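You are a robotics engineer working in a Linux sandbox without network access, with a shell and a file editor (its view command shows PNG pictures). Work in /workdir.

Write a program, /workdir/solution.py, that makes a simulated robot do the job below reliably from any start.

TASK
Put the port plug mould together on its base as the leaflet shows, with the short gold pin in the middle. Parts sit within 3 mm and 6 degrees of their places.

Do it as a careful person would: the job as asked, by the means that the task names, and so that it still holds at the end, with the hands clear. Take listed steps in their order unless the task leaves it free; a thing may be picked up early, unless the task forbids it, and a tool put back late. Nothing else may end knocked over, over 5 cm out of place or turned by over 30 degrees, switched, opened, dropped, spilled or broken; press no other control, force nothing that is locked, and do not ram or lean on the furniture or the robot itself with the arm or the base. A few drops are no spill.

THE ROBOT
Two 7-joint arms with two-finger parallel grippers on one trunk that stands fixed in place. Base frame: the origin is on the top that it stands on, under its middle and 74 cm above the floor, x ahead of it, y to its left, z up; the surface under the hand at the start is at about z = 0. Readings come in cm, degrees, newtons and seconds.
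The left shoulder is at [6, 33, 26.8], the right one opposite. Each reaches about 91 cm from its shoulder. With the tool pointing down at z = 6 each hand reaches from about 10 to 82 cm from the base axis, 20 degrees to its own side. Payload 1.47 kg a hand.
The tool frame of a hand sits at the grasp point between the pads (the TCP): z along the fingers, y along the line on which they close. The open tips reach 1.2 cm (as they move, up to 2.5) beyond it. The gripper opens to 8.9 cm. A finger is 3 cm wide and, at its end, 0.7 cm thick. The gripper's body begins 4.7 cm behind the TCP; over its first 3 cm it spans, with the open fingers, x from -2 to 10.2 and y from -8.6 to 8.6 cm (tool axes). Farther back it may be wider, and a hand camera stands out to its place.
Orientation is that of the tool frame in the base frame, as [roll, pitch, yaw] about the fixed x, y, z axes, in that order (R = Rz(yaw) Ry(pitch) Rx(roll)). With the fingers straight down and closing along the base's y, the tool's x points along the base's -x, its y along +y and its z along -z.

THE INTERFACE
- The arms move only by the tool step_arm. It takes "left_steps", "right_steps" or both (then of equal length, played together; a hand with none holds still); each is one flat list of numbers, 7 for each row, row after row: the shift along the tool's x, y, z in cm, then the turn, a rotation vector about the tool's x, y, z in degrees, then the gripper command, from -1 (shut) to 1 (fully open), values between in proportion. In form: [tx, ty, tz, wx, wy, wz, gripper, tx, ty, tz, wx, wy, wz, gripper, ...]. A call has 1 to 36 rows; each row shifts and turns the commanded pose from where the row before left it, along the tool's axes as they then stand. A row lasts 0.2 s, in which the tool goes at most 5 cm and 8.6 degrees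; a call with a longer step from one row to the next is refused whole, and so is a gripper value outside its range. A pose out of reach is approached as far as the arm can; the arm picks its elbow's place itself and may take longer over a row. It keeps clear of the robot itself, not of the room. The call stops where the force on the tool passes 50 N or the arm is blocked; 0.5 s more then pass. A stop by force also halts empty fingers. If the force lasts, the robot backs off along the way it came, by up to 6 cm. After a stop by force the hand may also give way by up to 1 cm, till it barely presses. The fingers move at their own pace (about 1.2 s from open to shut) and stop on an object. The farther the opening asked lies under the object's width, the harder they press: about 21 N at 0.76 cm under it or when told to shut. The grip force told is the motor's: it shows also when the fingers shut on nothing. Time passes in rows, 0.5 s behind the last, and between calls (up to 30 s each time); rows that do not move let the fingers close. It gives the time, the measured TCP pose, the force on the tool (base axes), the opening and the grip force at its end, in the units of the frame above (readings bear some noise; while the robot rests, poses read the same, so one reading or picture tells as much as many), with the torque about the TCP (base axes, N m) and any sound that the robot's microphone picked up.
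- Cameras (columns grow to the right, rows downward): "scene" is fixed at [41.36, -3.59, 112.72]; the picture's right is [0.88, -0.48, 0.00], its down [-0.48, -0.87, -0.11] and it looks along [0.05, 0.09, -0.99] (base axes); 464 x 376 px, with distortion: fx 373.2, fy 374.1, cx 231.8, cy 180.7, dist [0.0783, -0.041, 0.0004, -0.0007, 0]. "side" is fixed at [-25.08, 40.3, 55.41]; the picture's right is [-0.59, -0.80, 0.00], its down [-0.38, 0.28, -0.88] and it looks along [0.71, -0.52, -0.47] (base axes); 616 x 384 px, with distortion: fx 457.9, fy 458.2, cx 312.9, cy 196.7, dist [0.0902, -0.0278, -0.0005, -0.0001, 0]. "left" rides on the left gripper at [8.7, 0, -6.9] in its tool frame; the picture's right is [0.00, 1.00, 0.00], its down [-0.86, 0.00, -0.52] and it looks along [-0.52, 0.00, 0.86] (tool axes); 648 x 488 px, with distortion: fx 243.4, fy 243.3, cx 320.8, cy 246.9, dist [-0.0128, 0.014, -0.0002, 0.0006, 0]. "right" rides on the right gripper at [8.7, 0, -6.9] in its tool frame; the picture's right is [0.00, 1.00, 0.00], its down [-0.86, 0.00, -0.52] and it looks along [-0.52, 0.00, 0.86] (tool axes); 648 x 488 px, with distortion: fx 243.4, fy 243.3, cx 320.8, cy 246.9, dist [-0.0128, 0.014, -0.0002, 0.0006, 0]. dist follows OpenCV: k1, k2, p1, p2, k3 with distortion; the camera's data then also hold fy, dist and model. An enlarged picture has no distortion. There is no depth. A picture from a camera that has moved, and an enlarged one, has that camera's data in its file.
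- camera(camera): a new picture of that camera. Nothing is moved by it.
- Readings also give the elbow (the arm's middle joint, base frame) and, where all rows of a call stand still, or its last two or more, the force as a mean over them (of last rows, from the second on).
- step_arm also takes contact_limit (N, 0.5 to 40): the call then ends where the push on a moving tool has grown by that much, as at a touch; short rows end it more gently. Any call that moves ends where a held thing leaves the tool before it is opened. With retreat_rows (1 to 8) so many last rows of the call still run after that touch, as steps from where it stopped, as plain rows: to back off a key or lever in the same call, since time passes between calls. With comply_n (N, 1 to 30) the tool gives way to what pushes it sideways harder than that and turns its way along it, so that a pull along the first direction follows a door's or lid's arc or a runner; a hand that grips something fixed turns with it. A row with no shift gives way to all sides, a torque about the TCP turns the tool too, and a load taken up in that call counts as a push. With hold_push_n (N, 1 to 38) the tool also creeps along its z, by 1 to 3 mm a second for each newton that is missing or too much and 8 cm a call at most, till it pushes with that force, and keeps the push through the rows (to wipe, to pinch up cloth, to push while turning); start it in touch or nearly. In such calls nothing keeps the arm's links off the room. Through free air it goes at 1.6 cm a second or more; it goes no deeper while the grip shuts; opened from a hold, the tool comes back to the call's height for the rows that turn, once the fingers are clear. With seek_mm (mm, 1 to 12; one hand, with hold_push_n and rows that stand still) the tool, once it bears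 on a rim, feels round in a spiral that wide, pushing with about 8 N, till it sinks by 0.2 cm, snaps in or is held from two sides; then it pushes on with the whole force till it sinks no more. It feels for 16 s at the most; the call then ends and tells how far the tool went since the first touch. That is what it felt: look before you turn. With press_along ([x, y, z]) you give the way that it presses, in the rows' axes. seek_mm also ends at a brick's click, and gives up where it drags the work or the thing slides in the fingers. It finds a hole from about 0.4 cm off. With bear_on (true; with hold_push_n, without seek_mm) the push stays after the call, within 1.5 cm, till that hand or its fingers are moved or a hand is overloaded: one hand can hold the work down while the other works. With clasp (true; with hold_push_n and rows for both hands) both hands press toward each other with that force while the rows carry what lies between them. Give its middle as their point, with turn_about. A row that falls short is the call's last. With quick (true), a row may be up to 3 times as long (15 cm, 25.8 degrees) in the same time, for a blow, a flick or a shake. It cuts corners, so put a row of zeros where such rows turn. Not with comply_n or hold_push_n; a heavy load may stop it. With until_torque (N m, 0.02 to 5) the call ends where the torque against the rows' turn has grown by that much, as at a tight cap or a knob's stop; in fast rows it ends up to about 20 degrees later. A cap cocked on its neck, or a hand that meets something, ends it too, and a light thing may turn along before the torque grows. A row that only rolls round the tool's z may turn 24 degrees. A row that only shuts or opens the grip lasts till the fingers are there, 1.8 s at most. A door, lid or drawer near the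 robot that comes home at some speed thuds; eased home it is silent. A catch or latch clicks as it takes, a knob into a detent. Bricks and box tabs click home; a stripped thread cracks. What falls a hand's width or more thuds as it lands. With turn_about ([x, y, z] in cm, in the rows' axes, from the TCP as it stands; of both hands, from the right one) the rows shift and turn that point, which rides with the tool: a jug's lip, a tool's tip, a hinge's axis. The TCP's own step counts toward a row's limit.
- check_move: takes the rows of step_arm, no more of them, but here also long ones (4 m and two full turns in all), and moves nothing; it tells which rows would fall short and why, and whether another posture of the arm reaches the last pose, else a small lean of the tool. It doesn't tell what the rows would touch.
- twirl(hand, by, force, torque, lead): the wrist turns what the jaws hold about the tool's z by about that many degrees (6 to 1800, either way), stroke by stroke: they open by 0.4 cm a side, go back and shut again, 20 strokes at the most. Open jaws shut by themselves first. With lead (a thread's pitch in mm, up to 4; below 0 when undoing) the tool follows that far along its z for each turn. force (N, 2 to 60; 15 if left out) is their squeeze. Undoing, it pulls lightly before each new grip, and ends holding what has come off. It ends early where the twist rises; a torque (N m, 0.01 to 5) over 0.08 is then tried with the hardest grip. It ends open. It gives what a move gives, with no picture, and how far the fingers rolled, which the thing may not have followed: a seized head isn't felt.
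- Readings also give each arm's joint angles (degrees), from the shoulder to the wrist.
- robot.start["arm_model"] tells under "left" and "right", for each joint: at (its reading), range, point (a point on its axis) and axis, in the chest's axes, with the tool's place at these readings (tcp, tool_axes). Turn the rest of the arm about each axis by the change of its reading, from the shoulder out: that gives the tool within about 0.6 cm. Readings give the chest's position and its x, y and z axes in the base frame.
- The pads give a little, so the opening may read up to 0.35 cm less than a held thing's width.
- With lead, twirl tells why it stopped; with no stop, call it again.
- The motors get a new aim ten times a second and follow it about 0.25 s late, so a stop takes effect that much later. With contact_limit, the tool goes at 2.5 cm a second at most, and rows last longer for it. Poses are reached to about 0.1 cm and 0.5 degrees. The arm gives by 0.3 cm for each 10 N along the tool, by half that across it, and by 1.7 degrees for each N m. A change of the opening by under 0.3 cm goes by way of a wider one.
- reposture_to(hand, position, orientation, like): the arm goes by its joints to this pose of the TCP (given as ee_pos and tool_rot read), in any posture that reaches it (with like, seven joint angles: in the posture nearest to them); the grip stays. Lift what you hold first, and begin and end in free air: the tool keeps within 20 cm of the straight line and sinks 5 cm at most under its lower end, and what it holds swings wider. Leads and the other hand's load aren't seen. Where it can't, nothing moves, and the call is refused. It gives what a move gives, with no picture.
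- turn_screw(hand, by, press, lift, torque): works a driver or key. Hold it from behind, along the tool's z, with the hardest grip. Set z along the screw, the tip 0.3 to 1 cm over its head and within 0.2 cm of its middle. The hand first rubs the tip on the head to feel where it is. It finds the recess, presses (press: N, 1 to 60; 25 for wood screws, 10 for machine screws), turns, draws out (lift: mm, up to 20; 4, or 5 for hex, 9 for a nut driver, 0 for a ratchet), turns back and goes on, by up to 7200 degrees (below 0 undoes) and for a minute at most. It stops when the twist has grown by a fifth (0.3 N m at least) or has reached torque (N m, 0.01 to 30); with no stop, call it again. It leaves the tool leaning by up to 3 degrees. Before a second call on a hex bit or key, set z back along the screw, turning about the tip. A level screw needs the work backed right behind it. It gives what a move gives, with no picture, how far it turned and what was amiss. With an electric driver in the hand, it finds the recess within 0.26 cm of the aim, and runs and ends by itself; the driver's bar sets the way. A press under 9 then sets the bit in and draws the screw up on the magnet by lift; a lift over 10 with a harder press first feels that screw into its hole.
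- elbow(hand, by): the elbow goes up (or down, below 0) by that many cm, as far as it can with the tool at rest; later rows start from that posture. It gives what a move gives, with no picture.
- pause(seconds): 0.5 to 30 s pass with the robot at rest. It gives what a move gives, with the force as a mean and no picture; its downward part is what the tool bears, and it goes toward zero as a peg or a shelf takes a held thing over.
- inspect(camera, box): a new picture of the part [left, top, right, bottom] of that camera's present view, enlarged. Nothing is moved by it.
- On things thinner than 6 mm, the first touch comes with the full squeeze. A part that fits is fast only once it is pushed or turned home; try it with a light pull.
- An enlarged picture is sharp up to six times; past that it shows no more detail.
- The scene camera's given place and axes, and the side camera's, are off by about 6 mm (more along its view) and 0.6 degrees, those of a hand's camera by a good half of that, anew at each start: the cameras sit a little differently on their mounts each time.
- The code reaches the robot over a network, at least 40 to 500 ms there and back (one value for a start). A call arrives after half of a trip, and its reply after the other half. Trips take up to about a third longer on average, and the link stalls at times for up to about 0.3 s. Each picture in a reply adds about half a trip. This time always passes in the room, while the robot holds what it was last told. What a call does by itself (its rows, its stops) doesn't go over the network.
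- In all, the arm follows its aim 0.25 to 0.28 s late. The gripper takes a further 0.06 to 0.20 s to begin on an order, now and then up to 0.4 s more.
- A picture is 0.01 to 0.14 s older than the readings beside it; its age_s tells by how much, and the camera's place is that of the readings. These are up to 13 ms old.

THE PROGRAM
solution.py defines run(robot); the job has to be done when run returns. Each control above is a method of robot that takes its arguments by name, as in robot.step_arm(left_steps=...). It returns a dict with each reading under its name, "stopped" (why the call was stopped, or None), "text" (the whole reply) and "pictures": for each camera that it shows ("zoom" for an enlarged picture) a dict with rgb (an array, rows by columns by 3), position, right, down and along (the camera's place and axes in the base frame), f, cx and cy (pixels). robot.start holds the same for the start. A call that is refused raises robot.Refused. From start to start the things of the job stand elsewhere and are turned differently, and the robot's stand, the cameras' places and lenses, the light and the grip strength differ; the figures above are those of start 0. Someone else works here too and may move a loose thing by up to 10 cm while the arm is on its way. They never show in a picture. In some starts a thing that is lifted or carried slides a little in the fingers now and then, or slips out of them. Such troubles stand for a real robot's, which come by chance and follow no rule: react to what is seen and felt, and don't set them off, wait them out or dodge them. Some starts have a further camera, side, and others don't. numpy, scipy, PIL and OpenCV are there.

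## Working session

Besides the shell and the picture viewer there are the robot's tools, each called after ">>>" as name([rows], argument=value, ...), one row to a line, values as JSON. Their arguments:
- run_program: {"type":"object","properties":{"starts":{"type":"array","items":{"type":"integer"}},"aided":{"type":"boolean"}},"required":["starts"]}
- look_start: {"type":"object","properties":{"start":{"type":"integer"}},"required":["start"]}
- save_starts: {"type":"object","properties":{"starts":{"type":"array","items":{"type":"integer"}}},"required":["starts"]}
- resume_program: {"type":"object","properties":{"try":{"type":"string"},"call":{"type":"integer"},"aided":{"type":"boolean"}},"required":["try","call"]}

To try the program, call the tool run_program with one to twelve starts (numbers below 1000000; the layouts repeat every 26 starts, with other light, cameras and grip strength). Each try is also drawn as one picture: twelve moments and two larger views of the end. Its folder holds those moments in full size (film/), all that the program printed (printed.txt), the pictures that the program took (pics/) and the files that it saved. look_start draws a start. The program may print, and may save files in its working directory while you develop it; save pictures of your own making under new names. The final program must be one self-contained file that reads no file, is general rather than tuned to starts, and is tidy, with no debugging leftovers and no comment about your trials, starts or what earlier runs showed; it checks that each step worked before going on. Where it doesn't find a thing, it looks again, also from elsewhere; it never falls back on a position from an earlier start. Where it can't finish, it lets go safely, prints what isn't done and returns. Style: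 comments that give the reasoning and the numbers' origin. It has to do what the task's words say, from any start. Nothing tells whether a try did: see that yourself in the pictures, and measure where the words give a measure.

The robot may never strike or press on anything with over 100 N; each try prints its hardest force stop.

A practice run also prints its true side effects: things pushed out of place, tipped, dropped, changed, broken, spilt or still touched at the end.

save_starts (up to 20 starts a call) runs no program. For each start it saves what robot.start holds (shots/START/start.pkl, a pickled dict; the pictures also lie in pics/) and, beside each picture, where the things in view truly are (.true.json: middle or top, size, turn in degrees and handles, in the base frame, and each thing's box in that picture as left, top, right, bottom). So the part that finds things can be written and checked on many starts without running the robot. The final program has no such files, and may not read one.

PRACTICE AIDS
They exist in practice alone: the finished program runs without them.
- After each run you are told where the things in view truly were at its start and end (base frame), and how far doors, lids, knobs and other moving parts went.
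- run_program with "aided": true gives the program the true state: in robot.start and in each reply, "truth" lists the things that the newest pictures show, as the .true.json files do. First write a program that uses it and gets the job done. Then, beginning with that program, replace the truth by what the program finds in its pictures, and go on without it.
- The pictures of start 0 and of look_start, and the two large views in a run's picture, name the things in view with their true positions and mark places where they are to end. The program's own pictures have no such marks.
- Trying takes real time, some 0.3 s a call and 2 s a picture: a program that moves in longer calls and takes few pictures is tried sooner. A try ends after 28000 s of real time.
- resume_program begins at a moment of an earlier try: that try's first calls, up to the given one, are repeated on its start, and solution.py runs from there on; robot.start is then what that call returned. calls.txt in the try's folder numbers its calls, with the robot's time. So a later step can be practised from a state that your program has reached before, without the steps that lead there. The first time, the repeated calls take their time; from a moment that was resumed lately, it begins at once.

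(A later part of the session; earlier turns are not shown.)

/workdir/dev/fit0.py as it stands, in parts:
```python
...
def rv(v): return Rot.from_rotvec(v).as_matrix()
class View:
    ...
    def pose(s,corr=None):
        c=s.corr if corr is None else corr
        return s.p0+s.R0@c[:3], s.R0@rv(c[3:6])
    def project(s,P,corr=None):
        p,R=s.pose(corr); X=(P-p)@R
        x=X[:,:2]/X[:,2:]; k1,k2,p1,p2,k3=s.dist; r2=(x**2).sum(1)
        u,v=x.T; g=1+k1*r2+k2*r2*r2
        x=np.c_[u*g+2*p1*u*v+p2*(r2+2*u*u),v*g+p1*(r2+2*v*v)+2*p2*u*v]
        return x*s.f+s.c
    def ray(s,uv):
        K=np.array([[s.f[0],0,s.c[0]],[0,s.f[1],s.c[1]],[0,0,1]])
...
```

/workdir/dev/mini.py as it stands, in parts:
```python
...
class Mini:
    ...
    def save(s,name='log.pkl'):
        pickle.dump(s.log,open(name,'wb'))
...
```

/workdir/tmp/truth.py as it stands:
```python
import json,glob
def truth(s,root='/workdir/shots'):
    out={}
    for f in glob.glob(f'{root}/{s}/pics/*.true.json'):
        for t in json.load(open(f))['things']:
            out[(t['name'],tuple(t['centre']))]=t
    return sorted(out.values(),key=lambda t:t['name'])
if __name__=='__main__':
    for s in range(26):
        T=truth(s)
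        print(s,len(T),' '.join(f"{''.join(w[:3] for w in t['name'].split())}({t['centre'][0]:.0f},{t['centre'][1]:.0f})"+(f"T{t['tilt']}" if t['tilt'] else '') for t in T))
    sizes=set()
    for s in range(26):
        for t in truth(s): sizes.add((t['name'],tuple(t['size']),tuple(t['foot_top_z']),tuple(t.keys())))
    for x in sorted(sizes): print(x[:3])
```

View /workdir/tmp/a.png

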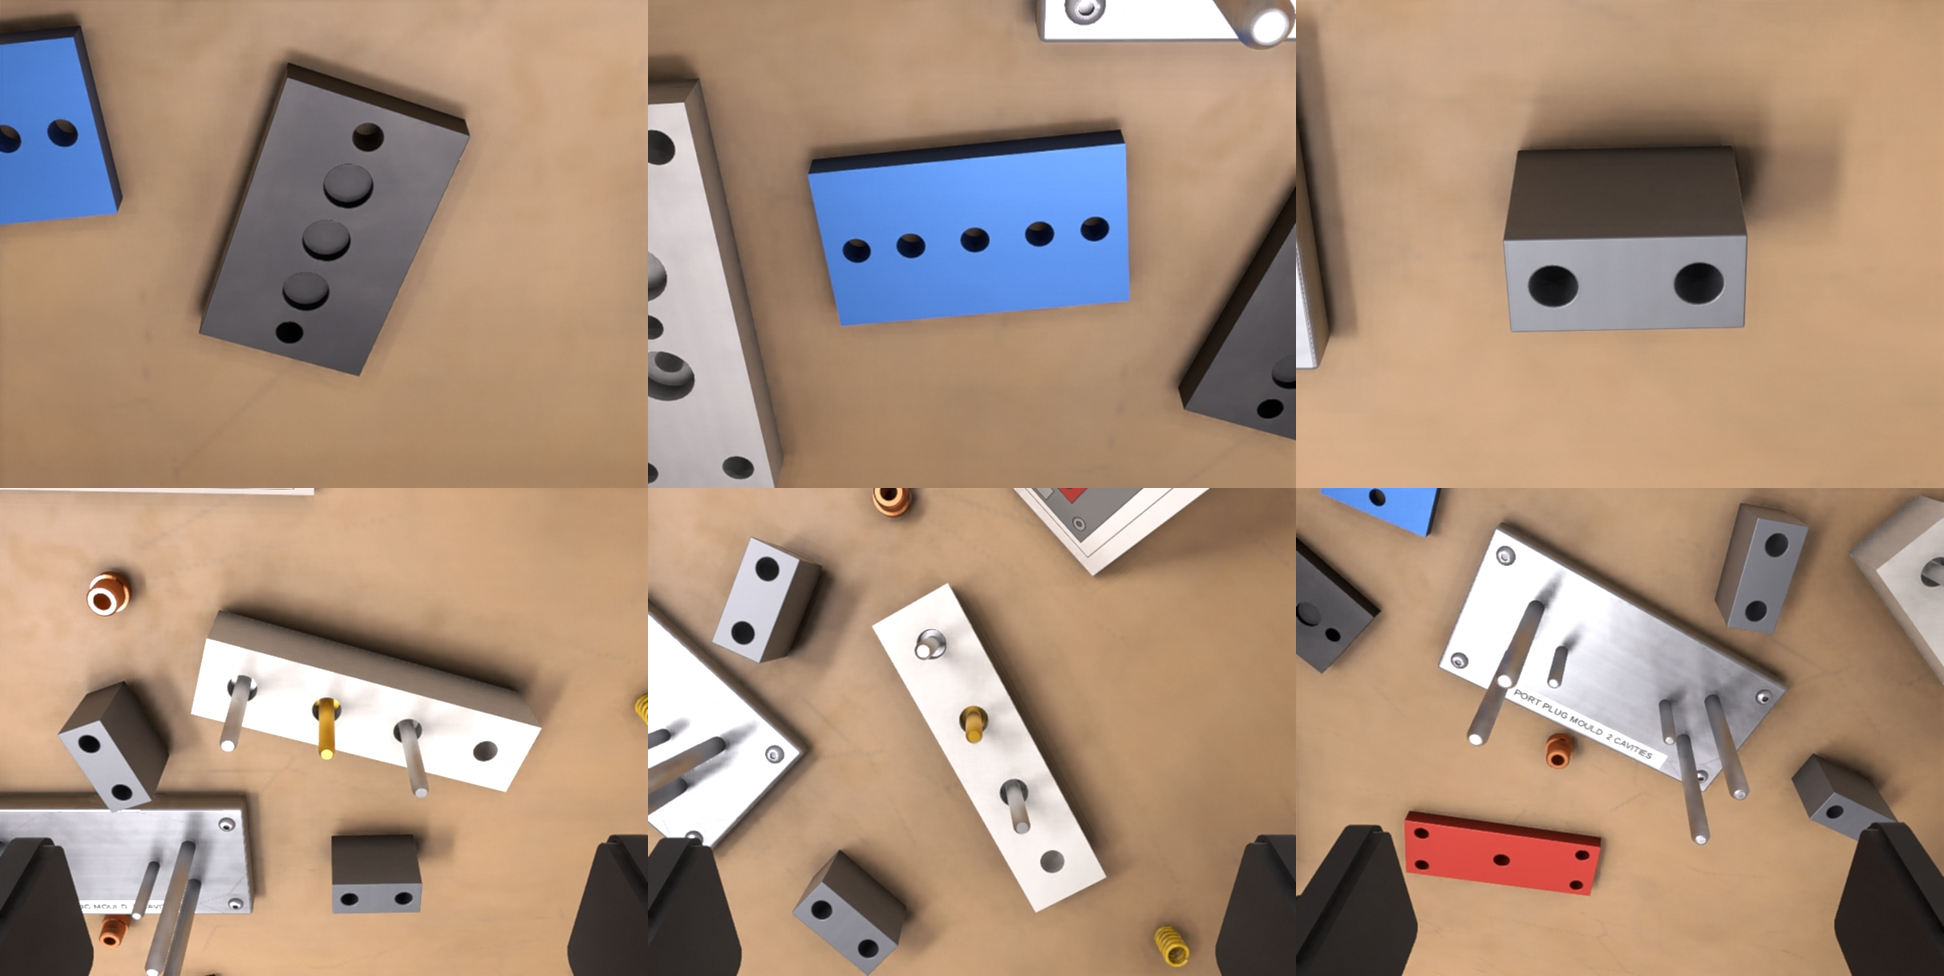

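```bash
cd /workdir; cat > dev/meas.py <<'EOF'
exec(open('/workdir/dev/fit0.py').read())
from PIL import Image
class Shape:
    def __init__(s,blocks=(),rods=(),rims=(),rects=()):
        s.blocks,s.rods,s.rims,s.rects=blocks,rods,rims,rects
    def edges(s,eye):
        P=[];T=[];G=[]
        def line(a,b,n,g):
            a,b=np.array(a,float),np.array(b,float); t=(np.arange(n)+1.0)/(n+1)
            P.append(a+t[:,None]*(b-a)); T.append(np.tile((b-a)/np.linalg.norm(b-a),(n,1))); G.append(np.full(n,g))
        for lx,ly,z0,z1 in s.blocks:
            c=[(lx/2,ly/2),(-lx/2,ly/2),(-lx/2,-ly/2),(lx/2,-ly/2)]
            for i in range(4):
                line((*c[i],z1),(*c[i-1],z1),30,0); line((*c[i],z0),(*c[i],z1),5,1); line((*c[i],z0),(*c[i-1],z0),8,2)
        for x0,x1,y0,y1,z in s.rects:
            c=[(x1,y1),(x0,y1),(x0,y0),(x1,y0)]
            for i in range(4): line((*c[i],z),(*c[i-1],z),20 if i%2 else 4,3)
        for x,y,r,z0,z1 in s.rods:
            d=eye[:2]-[x,y]; a=np.arctan2(d[1],d[0]); b=np.arccos(min(1,r/np.linalg.norm(d)))
            for t in (a+b,a-b): line((x+r*np.cos(t),y+r*np.sin(t),z0),(x+r*np.cos(t),y+r*np.sin(t),z1),16,4)
        for x,y,r,z in s.rims:
            t=np.arange(24)*np.pi/12
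            P.append(np.c_[x+r*np.cos(t),y+r*np.sin(t),z+0*t]); T.append(np.c_[-np.sin(t),np.cos(t),0*t]); G.append(np.full(24,5))
        return np.vstack(P),np.vstack(T),np.concatenate(G)
    def hidden(s,P,eye):
        D=eye-P; hid=np.zeros(len(P),bool); e=0.02
        with np.errstate(all='ignore'):
            def slab(k,a,b):
                t0,t1=(a-P[:,k])/D[:,k],(b-P[:,k])/D[:,k]; return np.minimum(t0,t1),np.maximum(t0,t1)
            for lx,ly,z0,z1 in s.blocks:
                S=np.array([slab(0,-lx/2+e,lx/2-e),slab(1,-ly/2+e,ly/2-e),slab(2,z0+e,z1-e)])
                hid|=np.maximum(S[:,0].max(0),0)<np.minimum(S[:,1].min(0),1)
            for x,y,r,z0,z1 in s.rods:
                q=P[:,:2]-[x,y]; a=(D[:,:2]**2).sum(1); b=(q*D[:,:2]).sum(1); w=np.sqrt(b*b-a*((q*q).sum(1)-(r-e)**2))
                t0,t1=slab(2,z0+e,z1-e)
                hid|=np.maximum(np.maximum((-b-w)/a,t0),0)<np.minimum(np.minimum((-b+w)/a,t1),1)
        return hid
def search(v,uv,n,reach):
    if not hasattr(v,'g'): v.g=[cv2.Sobel(v.img,cv2.CV_32F,1,0)/8,cv2.Sobel(v.img,cv2.CV_32F,0,1)/8]
    k=np.arange(-np.ceil(reach)-1,np.ceil(reach)+1.1,0.5)
    Q=(uv[:,None]+n[:,None]*k[None,:,None]).astype(np.float32)
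    gx,gy=[cv2.remap(g,Q[...,0],Q[...,1],cv2.INTER_CUBIC) for g in v.g]
    m=np.linalg.norm(gx*n[:,None,:1]+gy*n[:,None,1:],axis=2); t=np.linalg.norm(-gx*n[:,None,1:]+gy*n[:,None,:1],axis=2)
    peak=(m[:,1:-1]>=m[:,:-2])&(m[:,1:-1]>m[:,2:])&(m[:,1:-1]>2*t[:,1:-1])&(m[:,1:-1]>3)
    sc=np.sqrt(m[:,1:-1])*np.exp(-0.5*(k[1:-1]/(0.6*reach))**2)*peak
    j=sc.argmax(1)+1; i=np.arange(len(uv)); a,b,c=m[i,j-1],m[i,j],m[i,j+1]
    return k[j]+0.25*(a-c)/np.minimum(a-2*b+c,-1e-6), peak[i,j-1]
def fit(items,corr,free_corr=False,reaches=(12,8,5,3,2,2),verbose=True):
    # items: dict(fn,dims,free,pose(x,y,yaw,z),views)
    for reach in reaches:
        obs=[]
        for it in items:
            sh=it['fn'](**it['dims']); x,y,a,z=it['pose']; R=rv([0,0,a]); t=np.array([x,y,z])
            for v in it['views']:
                v.corr=corr; eye=R.T@(v.pose()[0]-t); P,T,G=sh.edges(eye); W=P@R.T+t
                uv=v.project(W); d=v.project(W+0.01*T@R.T)-uv; d/=np.linalg.norm(d,axis=1)[:,None]; n=np.c_[-d[:,1],d[:,0]]
                H,Wd=v.rgb.shape[:2]
                ok=~sh.hidden(P,eye)&(uv[:,0]>4)&(uv[:,1]>4)&(uv[:,0]<Wd-4)&(uv[:,1]<H-4)&(G!=2)
                off,f=search(v,uv,n,reach); v.dbg=getattr(v,'dbg',{}); v.dbg[id(it)]=(uv[ok],(f&(abs(off)<1))[ok]); ok&=f
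                obs.append((it,v,eye,ok,(uv+off[:,None]*n)[ok],n[ok]))
        def unpack(x):
            c=x[:6] if free_corr else corr; k=6; out={}
            for it in items:
                d=dict(it['dims']); p=x[k:k+4]; k+=4
                for nme in it['free']: d[nme]=x[k]; k+=1
                out[id(it)]=(p,d)
            return c,out
        def res(x):
            c,o=unpack(x); r=[x[:3]/0.35*0.3,x[3:6]/0.006*0.3]
            for it,v,eye,ok,q,n in obs:
                p,d=o[id(it)]; P=it['fn'](**d).edges(eye)[0][ok]
                r.append(((v.project(P@rv([0,0,p[2]]).T+[p[0],p[1],p[3]],c)-q)*n).sum(1))
            for it in items: r.append([o[id(it)][0][3]*it.get('zw',300),(o[id(it)][0][2]-it['pose'][2])*0.1])
            return np.concatenate(r)
        x0=np.concatenate([corr]+[np.r_[it['pose'],[it['dims'][n] for n in it['free']]] for it in items])
        r=least_squares(res,x0,loss='cauchy',f_scale=max(0.4,reach/5),max_nfev=8)
        corr,o=unpack(r.x)
        for it in items: it['pose'],it['dims']=o[id(it)]
    if verbose:
        print('corr',np.round(corr[:3],3),np.round(np.degrees(corr[3:]),3),'mad',np.median(abs(r.fun)).round(3),len(r.fun))
        for it in items: print(' ',it['fn'].__name__,np.round(np.array(it['pose'])*[1,1,180/np.pi,1],3),{k:round(float(it['dims'][k]),3) for k in it['free']})
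    return corr
def show(views,name='/workdir/tmp/a.png',cols=3):
    ims=[]
    for v in views:
        im=v.rgb.copy()
        for uv,g in getattr(v,'dbg',{}).values():
            for p,o in zip(uv,g): cv2.circle(im,(int(p[0]*16),int(p[1]*16)),14,(0,255,0) if o else (255,0,255),-1,cv2.LINE_AA,4)
        ims.append(im)
    while len(ims)%cols: ims.append(ims[0]*0)
    Image.fromarray(np.vstack([np.hstack(ims[i:i+cols]) for i in range(0,len(ims),cols)])).save(name)
def base(lx,ly,h,px,py,pr,pt,tr,gx,gr,gt,gtr,lb,l0,l1):
    rods=[(a*px,b*py,pr,h,pt-0.7) for a in(1,-1) for b in (1,-1)]+[(a*gx,0,gr,h,gt-0.5) for a in (1,-1)]
    rims=[(a*px,b*py,tr,pt) for a in(1,-1) for b in (1,-1)]+[(a*gx,0,gtr,gt) for a in (1,-1)]
    return Shape([(lx,ly,0,h)],rods,rims,[(-lb,lb,l0,l1,h)])
BASE=dict(lx=20,ly=9.5,h=1.4,px=6.3,py=1.72,pr=0.5,pt=11.25,tr=0.3,gx=3.75,gr=0.35,gt=5.85,gtr=0.22,lb=6.1,l0=3.38,l1=4.5)
def big(lx,ly,h,px,py,r,rc): return Shape([(lx,ly,0,h)],[],[(a*px,b*py,r,h) for a in(1,-1) for b in (1,-1)]+[(0,0,rc,h)])
def core(lx,ly,h,px,py,r,rc,ix,ir): return Shape([(lx,ly,0,h)],[],[(a*px,b*py,r,h) for a in(1,-1) for b in (1,-1)]+[(0,0,rc,h),(ix,0,ir,h),(-ix,0,ir,h)])
def small(lx,ly,h,gx,gr,ix,ir): return Shape([(lx,ly,0,h)],[],[(gx,0,gr,h),(-gx,0,gr,h),(0,0,ir,h),(ix,0,ir,h),(-ix,0,ir,h)])
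def spacer(lx,ly,h,py,r): return Shape([(lx,ly,0,h)],[],[(0,py,r,h),(0,-py,r,h)])
def rack(lx,ly,h,p,r,r4): return Shape([(lx,ly,0,h)],[(k*p,0,0.37,h,9.) for k in(-1.5,-.5,.5)],[(-1.5*p,0,r,h),(-.5*p,0,r,h),(.5*p,0,r,h),(1.5*p,0,r4,h)])
def item(fn,dims,pose,views,free=None,**k): return dict(fn=fn,dims=dict(dims),pose=np.array([pose[0],pose[1],np.radians(pose[2]),0.]),views=views,free=list(dims) if free is None else free,**k)
EOF
cat > tmp/t2.py <<'EOF'
exec(open('dev/meas.py').read())
L=pickle.load(open('runs/004_start22/log.pkl','rb'))
V=[View(r['pictures']['zoom']) for tag,r,last in L if tag=='basez']; V=[V[i] for i in (0,1,2,5,6,7,8)]
c=np.r_[-0.15,0.047,0.25,np.radians([-0.456,0.274,-0.242])]
b=item(base,BASE,(49.38,0.56,0.13),V)
c=fit([b],c,True,(5,3,2,2))
L=pickle.load(open('runs/005_start22/log.pkl','rb'))
g=lambda n:[View(r['pictures']['zoom']) for tag,r,last in L if tag==n]
P=dict(lx=15,ly=5.6,h=1.2,px=6.3,py=1.7,r=.58,rc=.65)
its=[b,item(big,P,(42.7,13.7,162),g('cover plate')+V),item(big,dict(P,h=2.2),(64,22.8,-119),g('cavity plate')),item(core,dict(P,h=1.8,rc=0.45,ix=2,ir=1.1),(69.3,-10.2,28),V)]
c=fit(its,c,True,(5,3,2,2))
pickle.dump((c,b['dims']),open('tmp/c22.pkl','wb'))
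show(V[:5]+its[1]['views'][:1])
EOF
time python3 tmp/t2.py
```

```text
corr [-0.191  0.091  0.742] [-0.419  0.328 -0.417] mad 0.816 138
  base [49.404  0.53   0.338 26.   ] {'lx': 19.709, 'ly': 9.322, 'h': -24.545, 'px': 6.187, 'py': 1.697, 'pr': 0.489, 'pt': -14.831, 'tr': 0.288, 'gx': 3.696, 'gr': 0.391, 'gt': -20.147, 'gtr': 0.228, 'lb': 6.013, 'l0': 3.293, 'l1': 4.668}
corr [-0.202  0.061  0.662] [-0.585  0.247  0.007] mad 0.811 3224
  base [ 4.9428e+01  5.4600e-01 -1.6000e-02  2.6006e+01] {'lx': 19.697, 'ly': 9.326, 'h': -24.539, 'px': 6.187, 'py': 1.697, 'pr': 0.489, 'pt': -14.831, 'tr': 0.288, 'gx': 3.696, 'gr': 0.391, 'gt': -20.147, 'gtr': 0.228, 'lb': 6.013, 'l0': 3.293, 'l1': 4.676}
  big [ 4.25910e+01  1.37310e+01  1.62293e+02 -2.30000e-02] {'lx': 15.015, 'ly': 5.556, 'h': 1.191, 'px': 6.208, 'py': 1.697, 'r': 0.55, 'rc': 0.655}
  big [ 6.39130e+01  2.28070e+01 -1.19597e+02 -1.90000e-02] {'lx': 14.985, 'ly': 5.575, 'h': 2.174, 'px': 6.208, 'py': 1.696, 'r': 0.562, 'rc': 0.65}
  core [ 6.9235e+01 -1.0188e+01  2.7873e+01 -1.0000e-02] {'lx': 15.044, 'ly': 5.606, 'h': 1.766, 'px': 6.275, 'py': 1.702, 'r': 0.545, 'rc': 0.441, 'ix': 2.0, 'ir': 1.03}
real	0m12.132s
user	0m13.459s
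sys	0m0.308s
```

View /workdir/tmp/a.png

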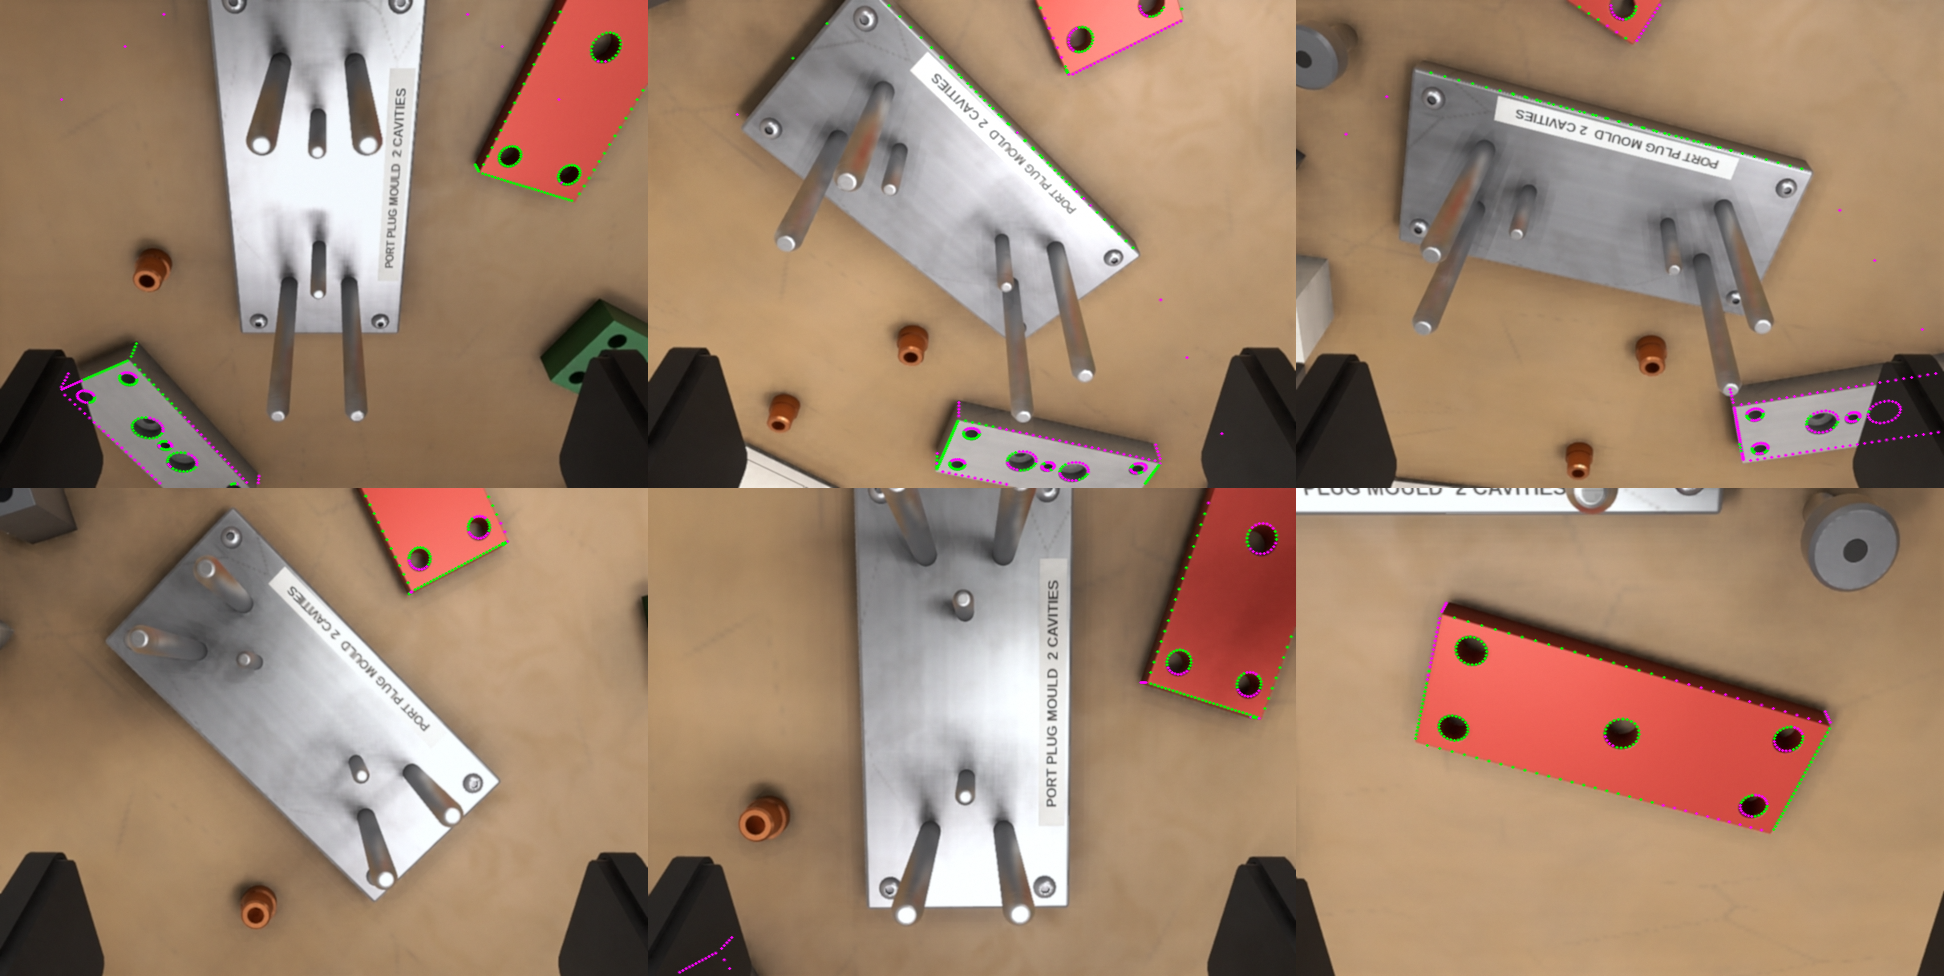

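```bash
cd /workdir; sed -i 's/+\[p\[0\],p\[1\],p\[3\]\],c)/+[p[0],p[1],0],c)/' dev/meas.py; cat > tmp/t2.py <<'EOF'
exec(open('dev/meas.py').read())
L=pickle.load(open('runs/004_start22/log.pkl','rb'))
V=[View(r['pictures']['zoom']) for tag,r,last in L if tag=='basez']; V=[V[i] for i in (0,1,2,5,6,7,8)]
c=np.r_[-0.15,0.047,0.25,np.radians([-0.456,0.274,-0.242])]
BASE.update(px=6.2,py=1.7,gx=3.7)
b=item(base,BASE,(49.38,0.56,0.13),V)
c=fit([b],c,True,(5,3,2,2))
L=pickle.load(open('runs/005_start22/log.pkl','rb'))
g=lambda n:[View(r['pictures']['zoom']) for tag,r,last in L if tag==n]
P=dict(lx=15,ly=5.6,h=1.2,px=6.2,py=1.7,r=.56,rc=.65)
for v in V:
    fit([item(base,b['dims'],b['pose']*[1,1,180/np.pi,1],[v],[])],c,False,(4,3,2))
for v in g('cover plate'):
    fit([item(big,P,(42.7,13.7,162),[v],[])],c,False,(6,4,3,2))
L=pickle.load(open('runs/006_start5/log.pkl','rb'))
V=g('base')
b2=item(base,b['dims'],(49,0,0),V,[])
c=fit([b2],np.zeros(6),True,(30,20,12,8,5,3,2,2))
b2['free']=list(b['dims'])
c=fit([b2],c,True,(3,2,2))
for v in V:
    fit([item(base,b2['dims'],b2['pose']*[1,1,180/np.pi,1],[v],[])],c,False,(4,3,2))
for v in V: v.dbg={id(b2):v.dbg[id(b2)]}
pickle.dump((c,b2['dims'],b2['pose']),open('tmp/c5.pkl','wb'))
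show(V[:6])
EOF
time python3 tmp/t2.py
```

```text
corr [-0.193  0.116  0.734] [-0.361  0.328 -0.488] mad 0.345 3211
  base [49.404  0.527  0.407 -0.   ] {'lx': 19.76, 'ly': 9.344, 'h': 1.381, 'px': 6.186, 'py': 1.698, 'pr': 0.489, 'pt': 11.165, 'tr': 0.293, 'gx': 3.699, 'gr': 0.392, 'gt': 5.844, 'gtr': 0.232, 'lb': 6.029, 'l0': 3.319, 'l1': 4.679}
corr [-0.193  0.116  0.734] [-0.361  0.328 -0.488] mad 0.173 470
  base [49.406  0.537  0.438  0.   ] {}
corr [-0.193  0.116  0.734] [-0.361  0.328 -0.488] mad 0.27 475
  base [49.393  0.525  0.439  0.   ] {}
corr [-0.193  0.116  0.734] [-0.361  0.328 -0.488] mad 0.394 470
  base [49.398  0.522  0.363  0.   ] {}
corr [-0.193  0.116  0.734] [-0.361  0.328 -0.488] mad 0.266 487
  base [49.421  0.524  0.384  0.   ] {}
corr [-0.193  0.116  0.734] [-0.361  0.328 -0.488] mad 0.254 409
  base [49.409  0.541  0.399  0.   ] {}
corr [-0.193  0.116  0.734] [-0.361  0.328 -0.488] mad 0.256 456
  base [49.408  0.509  0.436  0.   ] {}
corr [-0.193  0.116  0.734] [-0.361  0.328 -0.488] mad 0.282 478
  base [49.465  0.517  0.416  0.   ] {}
corr [-0.193  0.116  0.734] [-0.361  0.328 -0.488] mad 0.907 258
  big [ 42.563  13.68  162.541   0.   ] {}
corr [-0.193  0.116  0.734] [-0.361  0.328 -0.488] mad 0.708 260
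  big [ 42.576  13.723 162.677   0.   ] {}
corr [-0.193  0.116  0.734] [-0.361  0.328 -0.488] mad 0.768 231
  big [ 42.598  13.691 162.524   0.   ] {}
corr [-0.088  0.347  0.709] [-0.074  0.09   0.09 ] mad 0.282 2411
  base [49.479  0.433  0.145  0.   ] {}
corr [-0.046  0.268 -0.297] [-0.234  0.01   0.177] mad 0.212 2410
  base [4.9523e+01 3.8200e-01 3.0000e-02 0.0000e+00] {'lx': 20.294, 'ly': 9.575, 'h': 1.404, 'px': 6.388, 'py': 1.749, 'pr': 0.503, 'pt': 11.374, 'tr': 0.294, 'gx': 3.812, 'gr': 0.398, 'gt': 5.874, 'gtr': 0.214, 'lb': 6.221, 'l0': 3.41, 'l1': 4.781}
corr [-0.046  0.268 -0.297] [-0.234  0.01   0.177] mad 0.133 502
  base [ 4.9528e+01  3.8400e-01 -1.5000e-02  0.0000e+00] {}
corr [-0.046  0.268 -0.297] [-0.234  0.01   0.177] mad 0.123 491
  base [49.529  0.373  0.06   0.   ] {}
corr [-0.046  0.268 -0.297] [-0.234  0.01   0.177] mad 0.194 484
  base [49.522  0.385  0.067  0.   ] {}
corr [-0.046  0.268 -0.297] [-0.234  0.01   0.177] mad 0.409 469
  base [ 4.9562e+01  3.9000e-01 -3.2000e-02  0.0000e+00] {}
corr [-0.046  0.268 -0.297] [-0.234  0.01   0.177] mad 0.135 495
  base [4.9505e+01 3.7900e-01 3.3000e-02 0.0000e+00] {}
real	0m12.315s
user	0m18.213s
sys	0m0.268s
```

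```bash
cd /workdir; python3 - <<'EOF'
s=open('dev/meas.py').read()
s=s.replace("c=x[:6] if free_corr else corr; k=6","c=x[:len(corr)] if free_corr else corr; k=len(corr)")
s=s.replace("r=[x[:3]/0.35*0.3,x[3:6]/0.006*0.3]","r=[x[:3]/0.35*0.1,x[3:len(corr)]/0.006*0.1]")
s=s.replace("np.round(np.degrees(corr[3:]),3)","np.round(np.degrees(corr[3:6]),3),np.round(corr[6:],4)")
open('dev/meas.py','w').write(s)
s=open('dev/fit0.py').read()
s=s.replace("        return x*s.f+s.c\n","        c=s.corr if corr is None else corr\n        return x*s.f*(1+c[6] if len(c)>6 else 1)+s.c\n")
open('dev/fit0.py','w').write(s)
EOF
cat > tmp/t2.py <<'EOF'
exec(open('dev/meas.py').read())
np.set_printoptions(suppress=True,linewidth=200)
P=dict(lx=15,ly=5.6,h=1.2,px=6.2,py=1.7,r=.56,rc=.65)
L=pickle.load(open('runs/005_start22/log.pkl','rb'))
g=lambda n:[View(r['pictures']['zoom']) for tag,r,last in L if tag==n]
F=['px','py','r','rc']
its=[item(big,P,(42.7,13.7,162),g('cover plate'),F),item(big,dict(P,h=2.2),(64,22.8,-119),g('cavity plate'),F)]
c=fit(its,np.zeros(6),True,(15,10,6,4,3,2,2))
c=fit(its,np.r_[c,0],True,(2,2))
L=pickle.load(open('runs/004_start22/log.pkl','rb'))
V=g('basez'); V=[V[i] for i in (0,1,2,5,6,7,8)]
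c=np.r_[-0.15,0.047,0.25,np.radians([-0.456,0.274,-0.242])]
BASE.update(px=6.2,py=1.7,gx=3.7)
its=[item(base,BASE,(49.38,0.56,0.13),V),item(big,P,(42.7,13.7,162),V,F),item(core,dict(P,h=1.8,rc=0.45,ix=2,ir=1.1),(69.3,-10.2,28),V,F+['ix','ir'])]
c=fit(its,c,True,(5,4,3,2,2))
c=fit(its,np.r_[c,0],True,(2,2))
L=pickle.load(open('runs/006_start5/log.pkl','rb'))
c,bd,bp=pickle.load(open('tmp/c5.pkl','rb'))
S=dict(lx=9.4,ly=5.6,h=1.2,gx=3.7,gr=.45,ix=2,ir=.75); F=['gx','gr','ix','ir']
its=[item(base,bd,bp*[1,1,57.3,1],g('base')),item(small,S,(69.2,5.3,161),g('ejector plate'),F),item(small,dict(S,h=1,ir=.45),(66,-6,96),g('retainer plate'),F),
 item(spacer,dict(lx=2.6,ly=5.6,h=4.6,py=1.7,r=.58),(31.1,.5,91),g('spacer block')+g('sprue puller'),['py','r']),item(rack,dict(lx=18,ly=4.4,h=3.6,p=4.5,r=.8,r4=.65),(32.05,-12.15,163),g('sprue puller'))]
c=fit(its,c*[1,1,0,1,1,1],True,(15,10,6,4,3,2,2))
c=fit(its,np.r_[c,0],True,(2,2))
show(its[1]['views']+its[3]['views'][:2]+its[4]['views'][:2])
EOF
time python3 tmp/t2.py
```

```text
corr [0.073 0.121 0.518] [-0.418 -0.231  0.532] [] mad 0.233 1519
  big [ 42.57   13.724 161.409   0.   ] {'px': 6.219, 'py': 1.704, 'r': 0.568, 'rc': 0.671}
  big [  63.895   22.811 -120.212    0.   ] {'px': 6.216, 'py': 1.705, 'r': 0.559, 'rc': 0.659}
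corr [0.076 0.13  0.865] [-0.4   -0.238  0.534] [-0.0127] mad 0.23 1520
  big [ 42.565  13.723 161.409  -0.   ] {'px': 6.22, 'py': 1.705, 'r': 0.568, 'rc': 0.673}
  big [  63.897   22.816 -120.212   -0.   ] {'px': 6.217, 'py': 1.705, 'r': 0.559, 'rc': 0.659}
corr [-0.184  0.08   0.684] [-0.475  0.305 -0.3  ] [] mad 0.327 4867
  base [49.4    0.527  0.225 -0.   ] {'lx': 19.721, 'ly': 9.315, 'h': 1.506, 'px': 6.196, 'py': 1.699, 'pr': 0.49, 'pt': 11.199, 'tr': 0.289, 'gx': 3.7, 'gr': 0.392, 'gt': 5.881, 'gtr': 0.232, 'lb': 6.017, 'l0': 3.295, 'l1': 4.669}
  big [ 42.515  13.699 162.422   0.   ] {'px': 6.216, 'py': 1.697, 'r': 0.562, 'rc': 0.671}
  core [ 69.213 -10.11   28.001   0.   ] {'px': 6.185, 'py': 1.697, 'r': 0.508, 'rc': 0.435, 'ix': 1.993, 'ir': 1.006}
corr [-0.184  0.068  0.53 ] [-0.5    0.296 -0.282] [0.0044] mad 0.325 4866
  base [49.395  0.523  0.203 -0.   ] {'lx': 19.743, 'ly': 9.316, 'h': 1.516, 'px': 6.211, 'py': 1.702, 'pr': 0.49, 'pt': 11.215, 'tr': 0.289, 'gx': 3.707, 'gr': 0.393, 'gt': 5.886, 'gtr': 0.232, 'lb': 6.024, 'l0': 3.289, 'l1': 4.671}
  big [ 42.515  13.712 162.386   0.   ] {'px': 6.219, 'py': 1.698, 'r': 0.561, 'rc': 0.673}
  core [ 69.206 -10.117  27.998   0.   ] {'px': 6.183, 'py': 1.695, 'r': 0.507, 'rc': 0.434, 'ix': 1.993, 'ir': 1.005}
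corr [-0.062  0.268  0.571] [-0.285  0.034  0.234] [] mad 0.234 5985
  base [49.485  0.43   0.001  0.   ] {'lx': 19.744, 'ly': 9.31, 'h': 1.537, 'px': 6.211, 'py': 1.7, 'pr': 0.49, 'pt': 11.224, 'tr': 0.284, 'gx': 3.705, 'gr': 0.387, 'gt': 5.882, 'gtr': 0.208, 'lb': 6.053, 'l0': 3.315, 'l1': 4.652}
  small [ 69.154   5.276 160.788  -0.   ] {'gx': 3.699, 'gr': 0.453, 'ix': 1.997, 'ir': 0.748}
  small [65.978 -6.058 95.867 -0.   ] {'gx': 3.703, 'gr': 0.434, 'ix': 2.001, 'ir': 0.444}
  spacer [31.078  0.406 91.263  0.   ] {'py': 1.702, 'r': 0.571}
  rack [ 32.042 -12.207 163.403  -0.   ] {'lx': 18.051, 'ly': 4.437, 'h': 3.991, 'p': 4.504, 'r': 0.759, 'r4': 0.656}
corr [-0.061  0.268  0.575] [-0.285  0.033  0.234] [-0.0001] mad 0.235 5985
  base [49.485  0.43   0.     0.   ] {'lx': 19.745, 'ly': 9.31, 'h': 1.537, 'px': 6.211, 'py': 1.7, 'pr': 0.49, 'pt': 11.224, 'tr': 0.284, 'gx': 3.705, 'gr': 0.387, 'gt': 5.882, 'gtr': 0.208, 'lb': 6.053, 'l0': 3.315, 'l1': 4.652}
  small [ 69.154   5.276 160.788   0.   ] {'gx': 3.699, 'gr': 0.453, 'ix': 1.997, 'ir': 0.748}
  small [65.978 -6.058 95.867  0.   ] {'gx': 3.703, 'gr': 0.434, 'ix': 2.001, 'ir': 0.444}
  spacer [31.078  0.406 91.263  0.   ] {'py': 1.702, 'r': 0.571}
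  rack [ 32.042 -12.207 163.403   0.   ] {'lx': 18.051, 'ly': 4.437, 'h': 3.991, 'p': 4.504, 'r': 0.759, 'r4': 0.656}
real	0m59.166s
user	1m9.383s
sys	0m0.431s
```

```bash
cd /workdir
cat > tmp/gov.py <<'EOF'
exec(open('dev/meas.py').read())
L=pickle.load(open('runs/005_start22/log.pkl','rb'))
def bx(x,y,z): return np.array([[a,b,c] for a in x for b in y for c in z],float)
def parts(w):
    s=(w/2-0.9)/5.5; tip=5.5*np.sqrt(1-s*s)-2.97; out=[]
    for g in (1,-1):
        y=lambda a,b:(g*(w/2+a),g*(w/2+b))
        out+=[bx((-1.6,1.6),y(0,.7),(tip,tip-4.1)),bx((-.9,.9),y(0.6,1.3),(tip-0.9,tip-4.1))]
    out.append(np.vstack([bx((-1.9,1.9),(-5,5),(-4.7,)),bx((-3.7,3.7),(-5,5),(-13,))]))
    out.append(bx((-5.8,-3.6),(-1.7,1.7),(-7.9,-12.8)))
    c=np.array([8.7,0,-6.9]); d=np.array([-.856,0,-.517]); a=np.array([-.517,0,.856])
    out.append(np.array([c+d*i*1.25+np.array([0,1.25*j,0])-a*k for i in(-1,1) for j in(-1,1) for k in (0.1,2.5)]))
    return out
ims=[]
for tag,r,last in L:
    if tag!='grip': continue
    v=View(r['pictures']['zoom']); S=2.0
    v.c=v.c+[-4.5,-5]
    im=cv2.resize(np.uint8(255*(v.rgb/255.)**0.6),None,fx=S,fy=S,interpolation=cv2.INTER_CUBIC)
    p=np.array(last['left_ee_pos']); R=Rot.from_euler('xyz',last['left_tool_rot'],degrees=True).as_matrix()
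    for B in parts(last['left_gripper_width']):
        uv=(v.project(B@R.T+p)*S).astype(np.int32)
        cv2.polylines(im,[cv2.convexHull(uv)],True,(255,0,255),1)
    ims.append(im[:,40:840])
Image.fromarray(np.vstack([np.hstack([ims[0],ims[2]]),np.hstack([ims[4],ims[5]])])).save('tmp/a.png')
EOF
python3 tmp/gov.py
```

```text
(no output)
```

View /workdir/tmp/a.png

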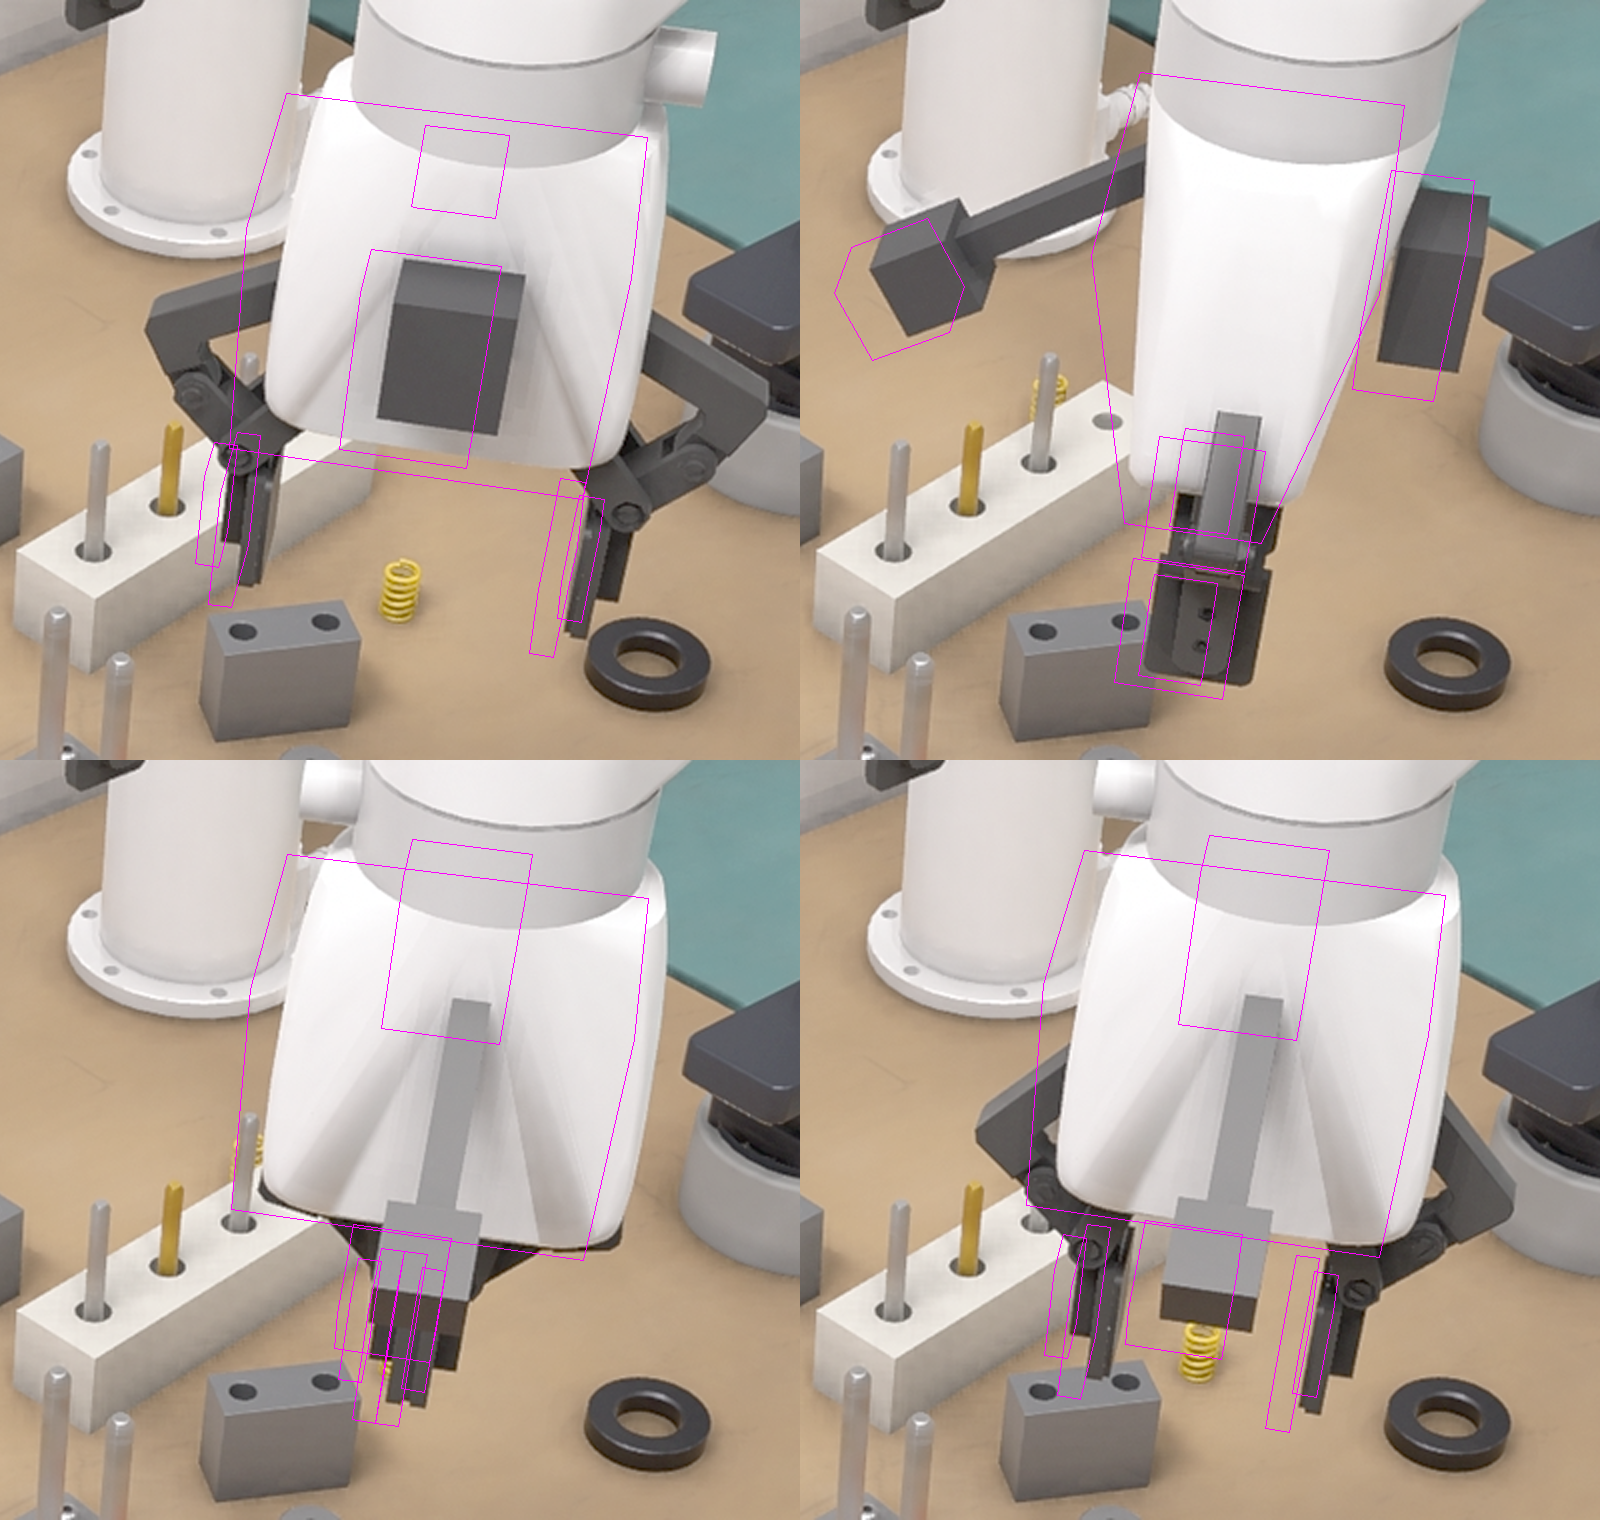

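```bash
cd /workdir
cat > tmp/col.py <<'EOF'
exec(open('dev/fit0.py').read())
import sys,json; sys.path.insert(0,'tmp')
from truth import truth
from PIL import Image
def table_colour(rgb):
    f=cv2.blur(rgb,(3,3)).astype(np.float32)+4; a=np.log(f[...,0]/f[...,1]); b=np.log(f[...,2]/f[...,1])
    m=(a>0.1)&(a<0.5)&(b<-0.15)&(b>-0.7)&(f[...,1]>40)
    return np.median(f[m],0),np.median(a[m]),np.median(b[m]),m.mean()
if __name__=='__main__':
  tiles={}
  stats={}
  for s in range(26):
    d=pickle.load(open(f'shots/{s}/start.pkl','rb'))
    for cam in ('left','right','scene','side'):
        v=View(d['pictures'][cam]); tc,ta,tb,fr=table_colour(v.rgb)
        stats.setdefault('table '+cam,[]).append((ta,tb,np.log(tc[1])))
        if cam=='side': continue
        for t in json.load(open(f'shots/{s}/pics/000_{cam}.true.json'))['things']:
            c=np.array(t['centre']); c[2]=t['foot_top_z'][1]; R=rv([0,0,np.radians(t['yaw'])]); n=t['name']
            if 'box' not in t: continue
            if 'plate' in n: P=np.array([[x,y,0] for x in(-3,-1,1,3) for y in(-1.8,1.8)])
            elif 'spacer' in n: P=np.array([[x,0,0] for x in(-.6,0,.6)])
            elif 'ring' in n and 'spring' not in n: P=np.array([[1.9*np.cos(a),1.9*np.sin(a),0] for a in range(6)])
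            elif 'pin' in n or 'puller' in n: P=np.array([[0,0,-z] for z in(1,2,3)])
            else: P=np.array([[.7*np.cos(a),.7*np.sin(a),-.3] for a in range(6)])
            uv=np.round(v.project(P@R.T+c)).astype(int)
            if uv.min()<0 or uv[:,0].max()>=v.rgb.shape[1] or uv[:,1].max()>=v.rgb.shape[0]: continue
            if cam=='scene' and t['size'][0]<6: continue
            f=np.median(v.rgb[uv[:,1],uv[:,0]],0)+4
            stats.setdefault(n,[]).append((np.log(f[0]/f[1])-ta,np.log(f[2]/f[1])-tb,np.log(f[1]/tc[1])))
  for n,x in stats.items():
    x=np.array(x); print(f'{n:16s}',len(x),*[np.round(np.percentile(x[:,k],[3,15,50,85,97]),2) for k in range(3)])
EOF
python3 tmp/col.py
```

```text
table left       26 [0.16 0.18 0.21 0.25 0.26] [-0.34 -0.32 -0.29 -0.25 -0.23] [4.85 4.9  4.98 5.04 5.11]
ejector plate    62 [-0.19 -0.18 -0.16 -0.11 -0.07] [0.15 0.22 0.27 0.29 0.3 ] [-1.29 -1.09 -0.92 -0.58 -0.21]
retainer plate   59 [-0.77 -0.74 -0.68 -0.43 -0.23] [0.22 0.56 0.76 0.79 0.8 ] [-0.96 -0.62 -0.47 -0.19  0.02]
core plate       70 [-0.2  -0.19 -0.17 -0.14 -0.08] [0.12 0.21 0.26 0.27 0.28] [-0.32  0.02  0.29  0.45  0.59]
cavity plate     69 [-0.78 -0.75 -0.7  -0.42 -0.12] [-0.18 -0.15 -0.11 -0.04  0.26] [-1.12 -0.14  0.06  0.29  0.4 ]
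cover plate      67 [0.2  0.58 0.74 0.83 0.86] [0.08 0.09 0.14 0.17 0.19] [-0.98 -0.84 -0.58 -0.3  -0.02]
sprue puller     43 [-0.17 -0.13  0.04  0.12  0.15] [-0.84 -0.77 -0.29  0.16  0.23] [-0.41 -0.27 -0.09  0.27  0.39]
ejector pin      72 [-0.19 -0.16 -0.09 -0.01  0.02] [-0.04  0.04  0.16  0.23  0.26] [-0.33 -0.26 -0.06  0.23  0.44]
return spring    60 [-0.04 -0.02  0.01  0.03  0.04] [-0.66 -0.49 -0.28 -0.1  -0.01] [-0.54 -0.19  0.    0.15  0.25]
spacer block     69 [-0.22 -0.21 -0.2  -0.19 -0.17] [0.25 0.29 0.3  0.31 0.32] [-0.4  -0.21 -0.1   0.21  0.41]
core insert      80 [-0.05  0.03  0.15  0.29  0.37] [-0.35 -0.22 -0.09  0.    0.1 ] [-0.66 -0.5  -0.3   0.03  0.16]
sprue bush       36 [-0.22 -0.2  -0.19 -0.13 -0.06] [0.13 0.17 0.28 0.3  0.3 ] [-0.32 -0.26 -0.12  0.33  0.59]
locating ring    33 [-0.18 -0.17 -0.14 -0.08 -0.03] [0.05 0.19 0.26 0.32 0.35] [-1.15 -1.08 -0.78 -0.32 -0.02]
table right      26 [0.18 0.19 0.22 0.25 0.26] [-0.35 -0.33 -0.3  -0.26 -0.24] [4.82 4.86 4.91 5.03 5.06]
table scene      26 [0.16 0.18 0.22 0.26 0.27] [-0.36 -0.34 -0.29 -0.25 -0.21] [4.56 4.6  4.72 4.84 4.95]
table side       26 [0.14 0.17 0.2  0.23 0.26] [-0.35 -0.31 -0.27 -0.22 -0.21] [4.74 4.8  4.96 5.03 5.1 ]
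```

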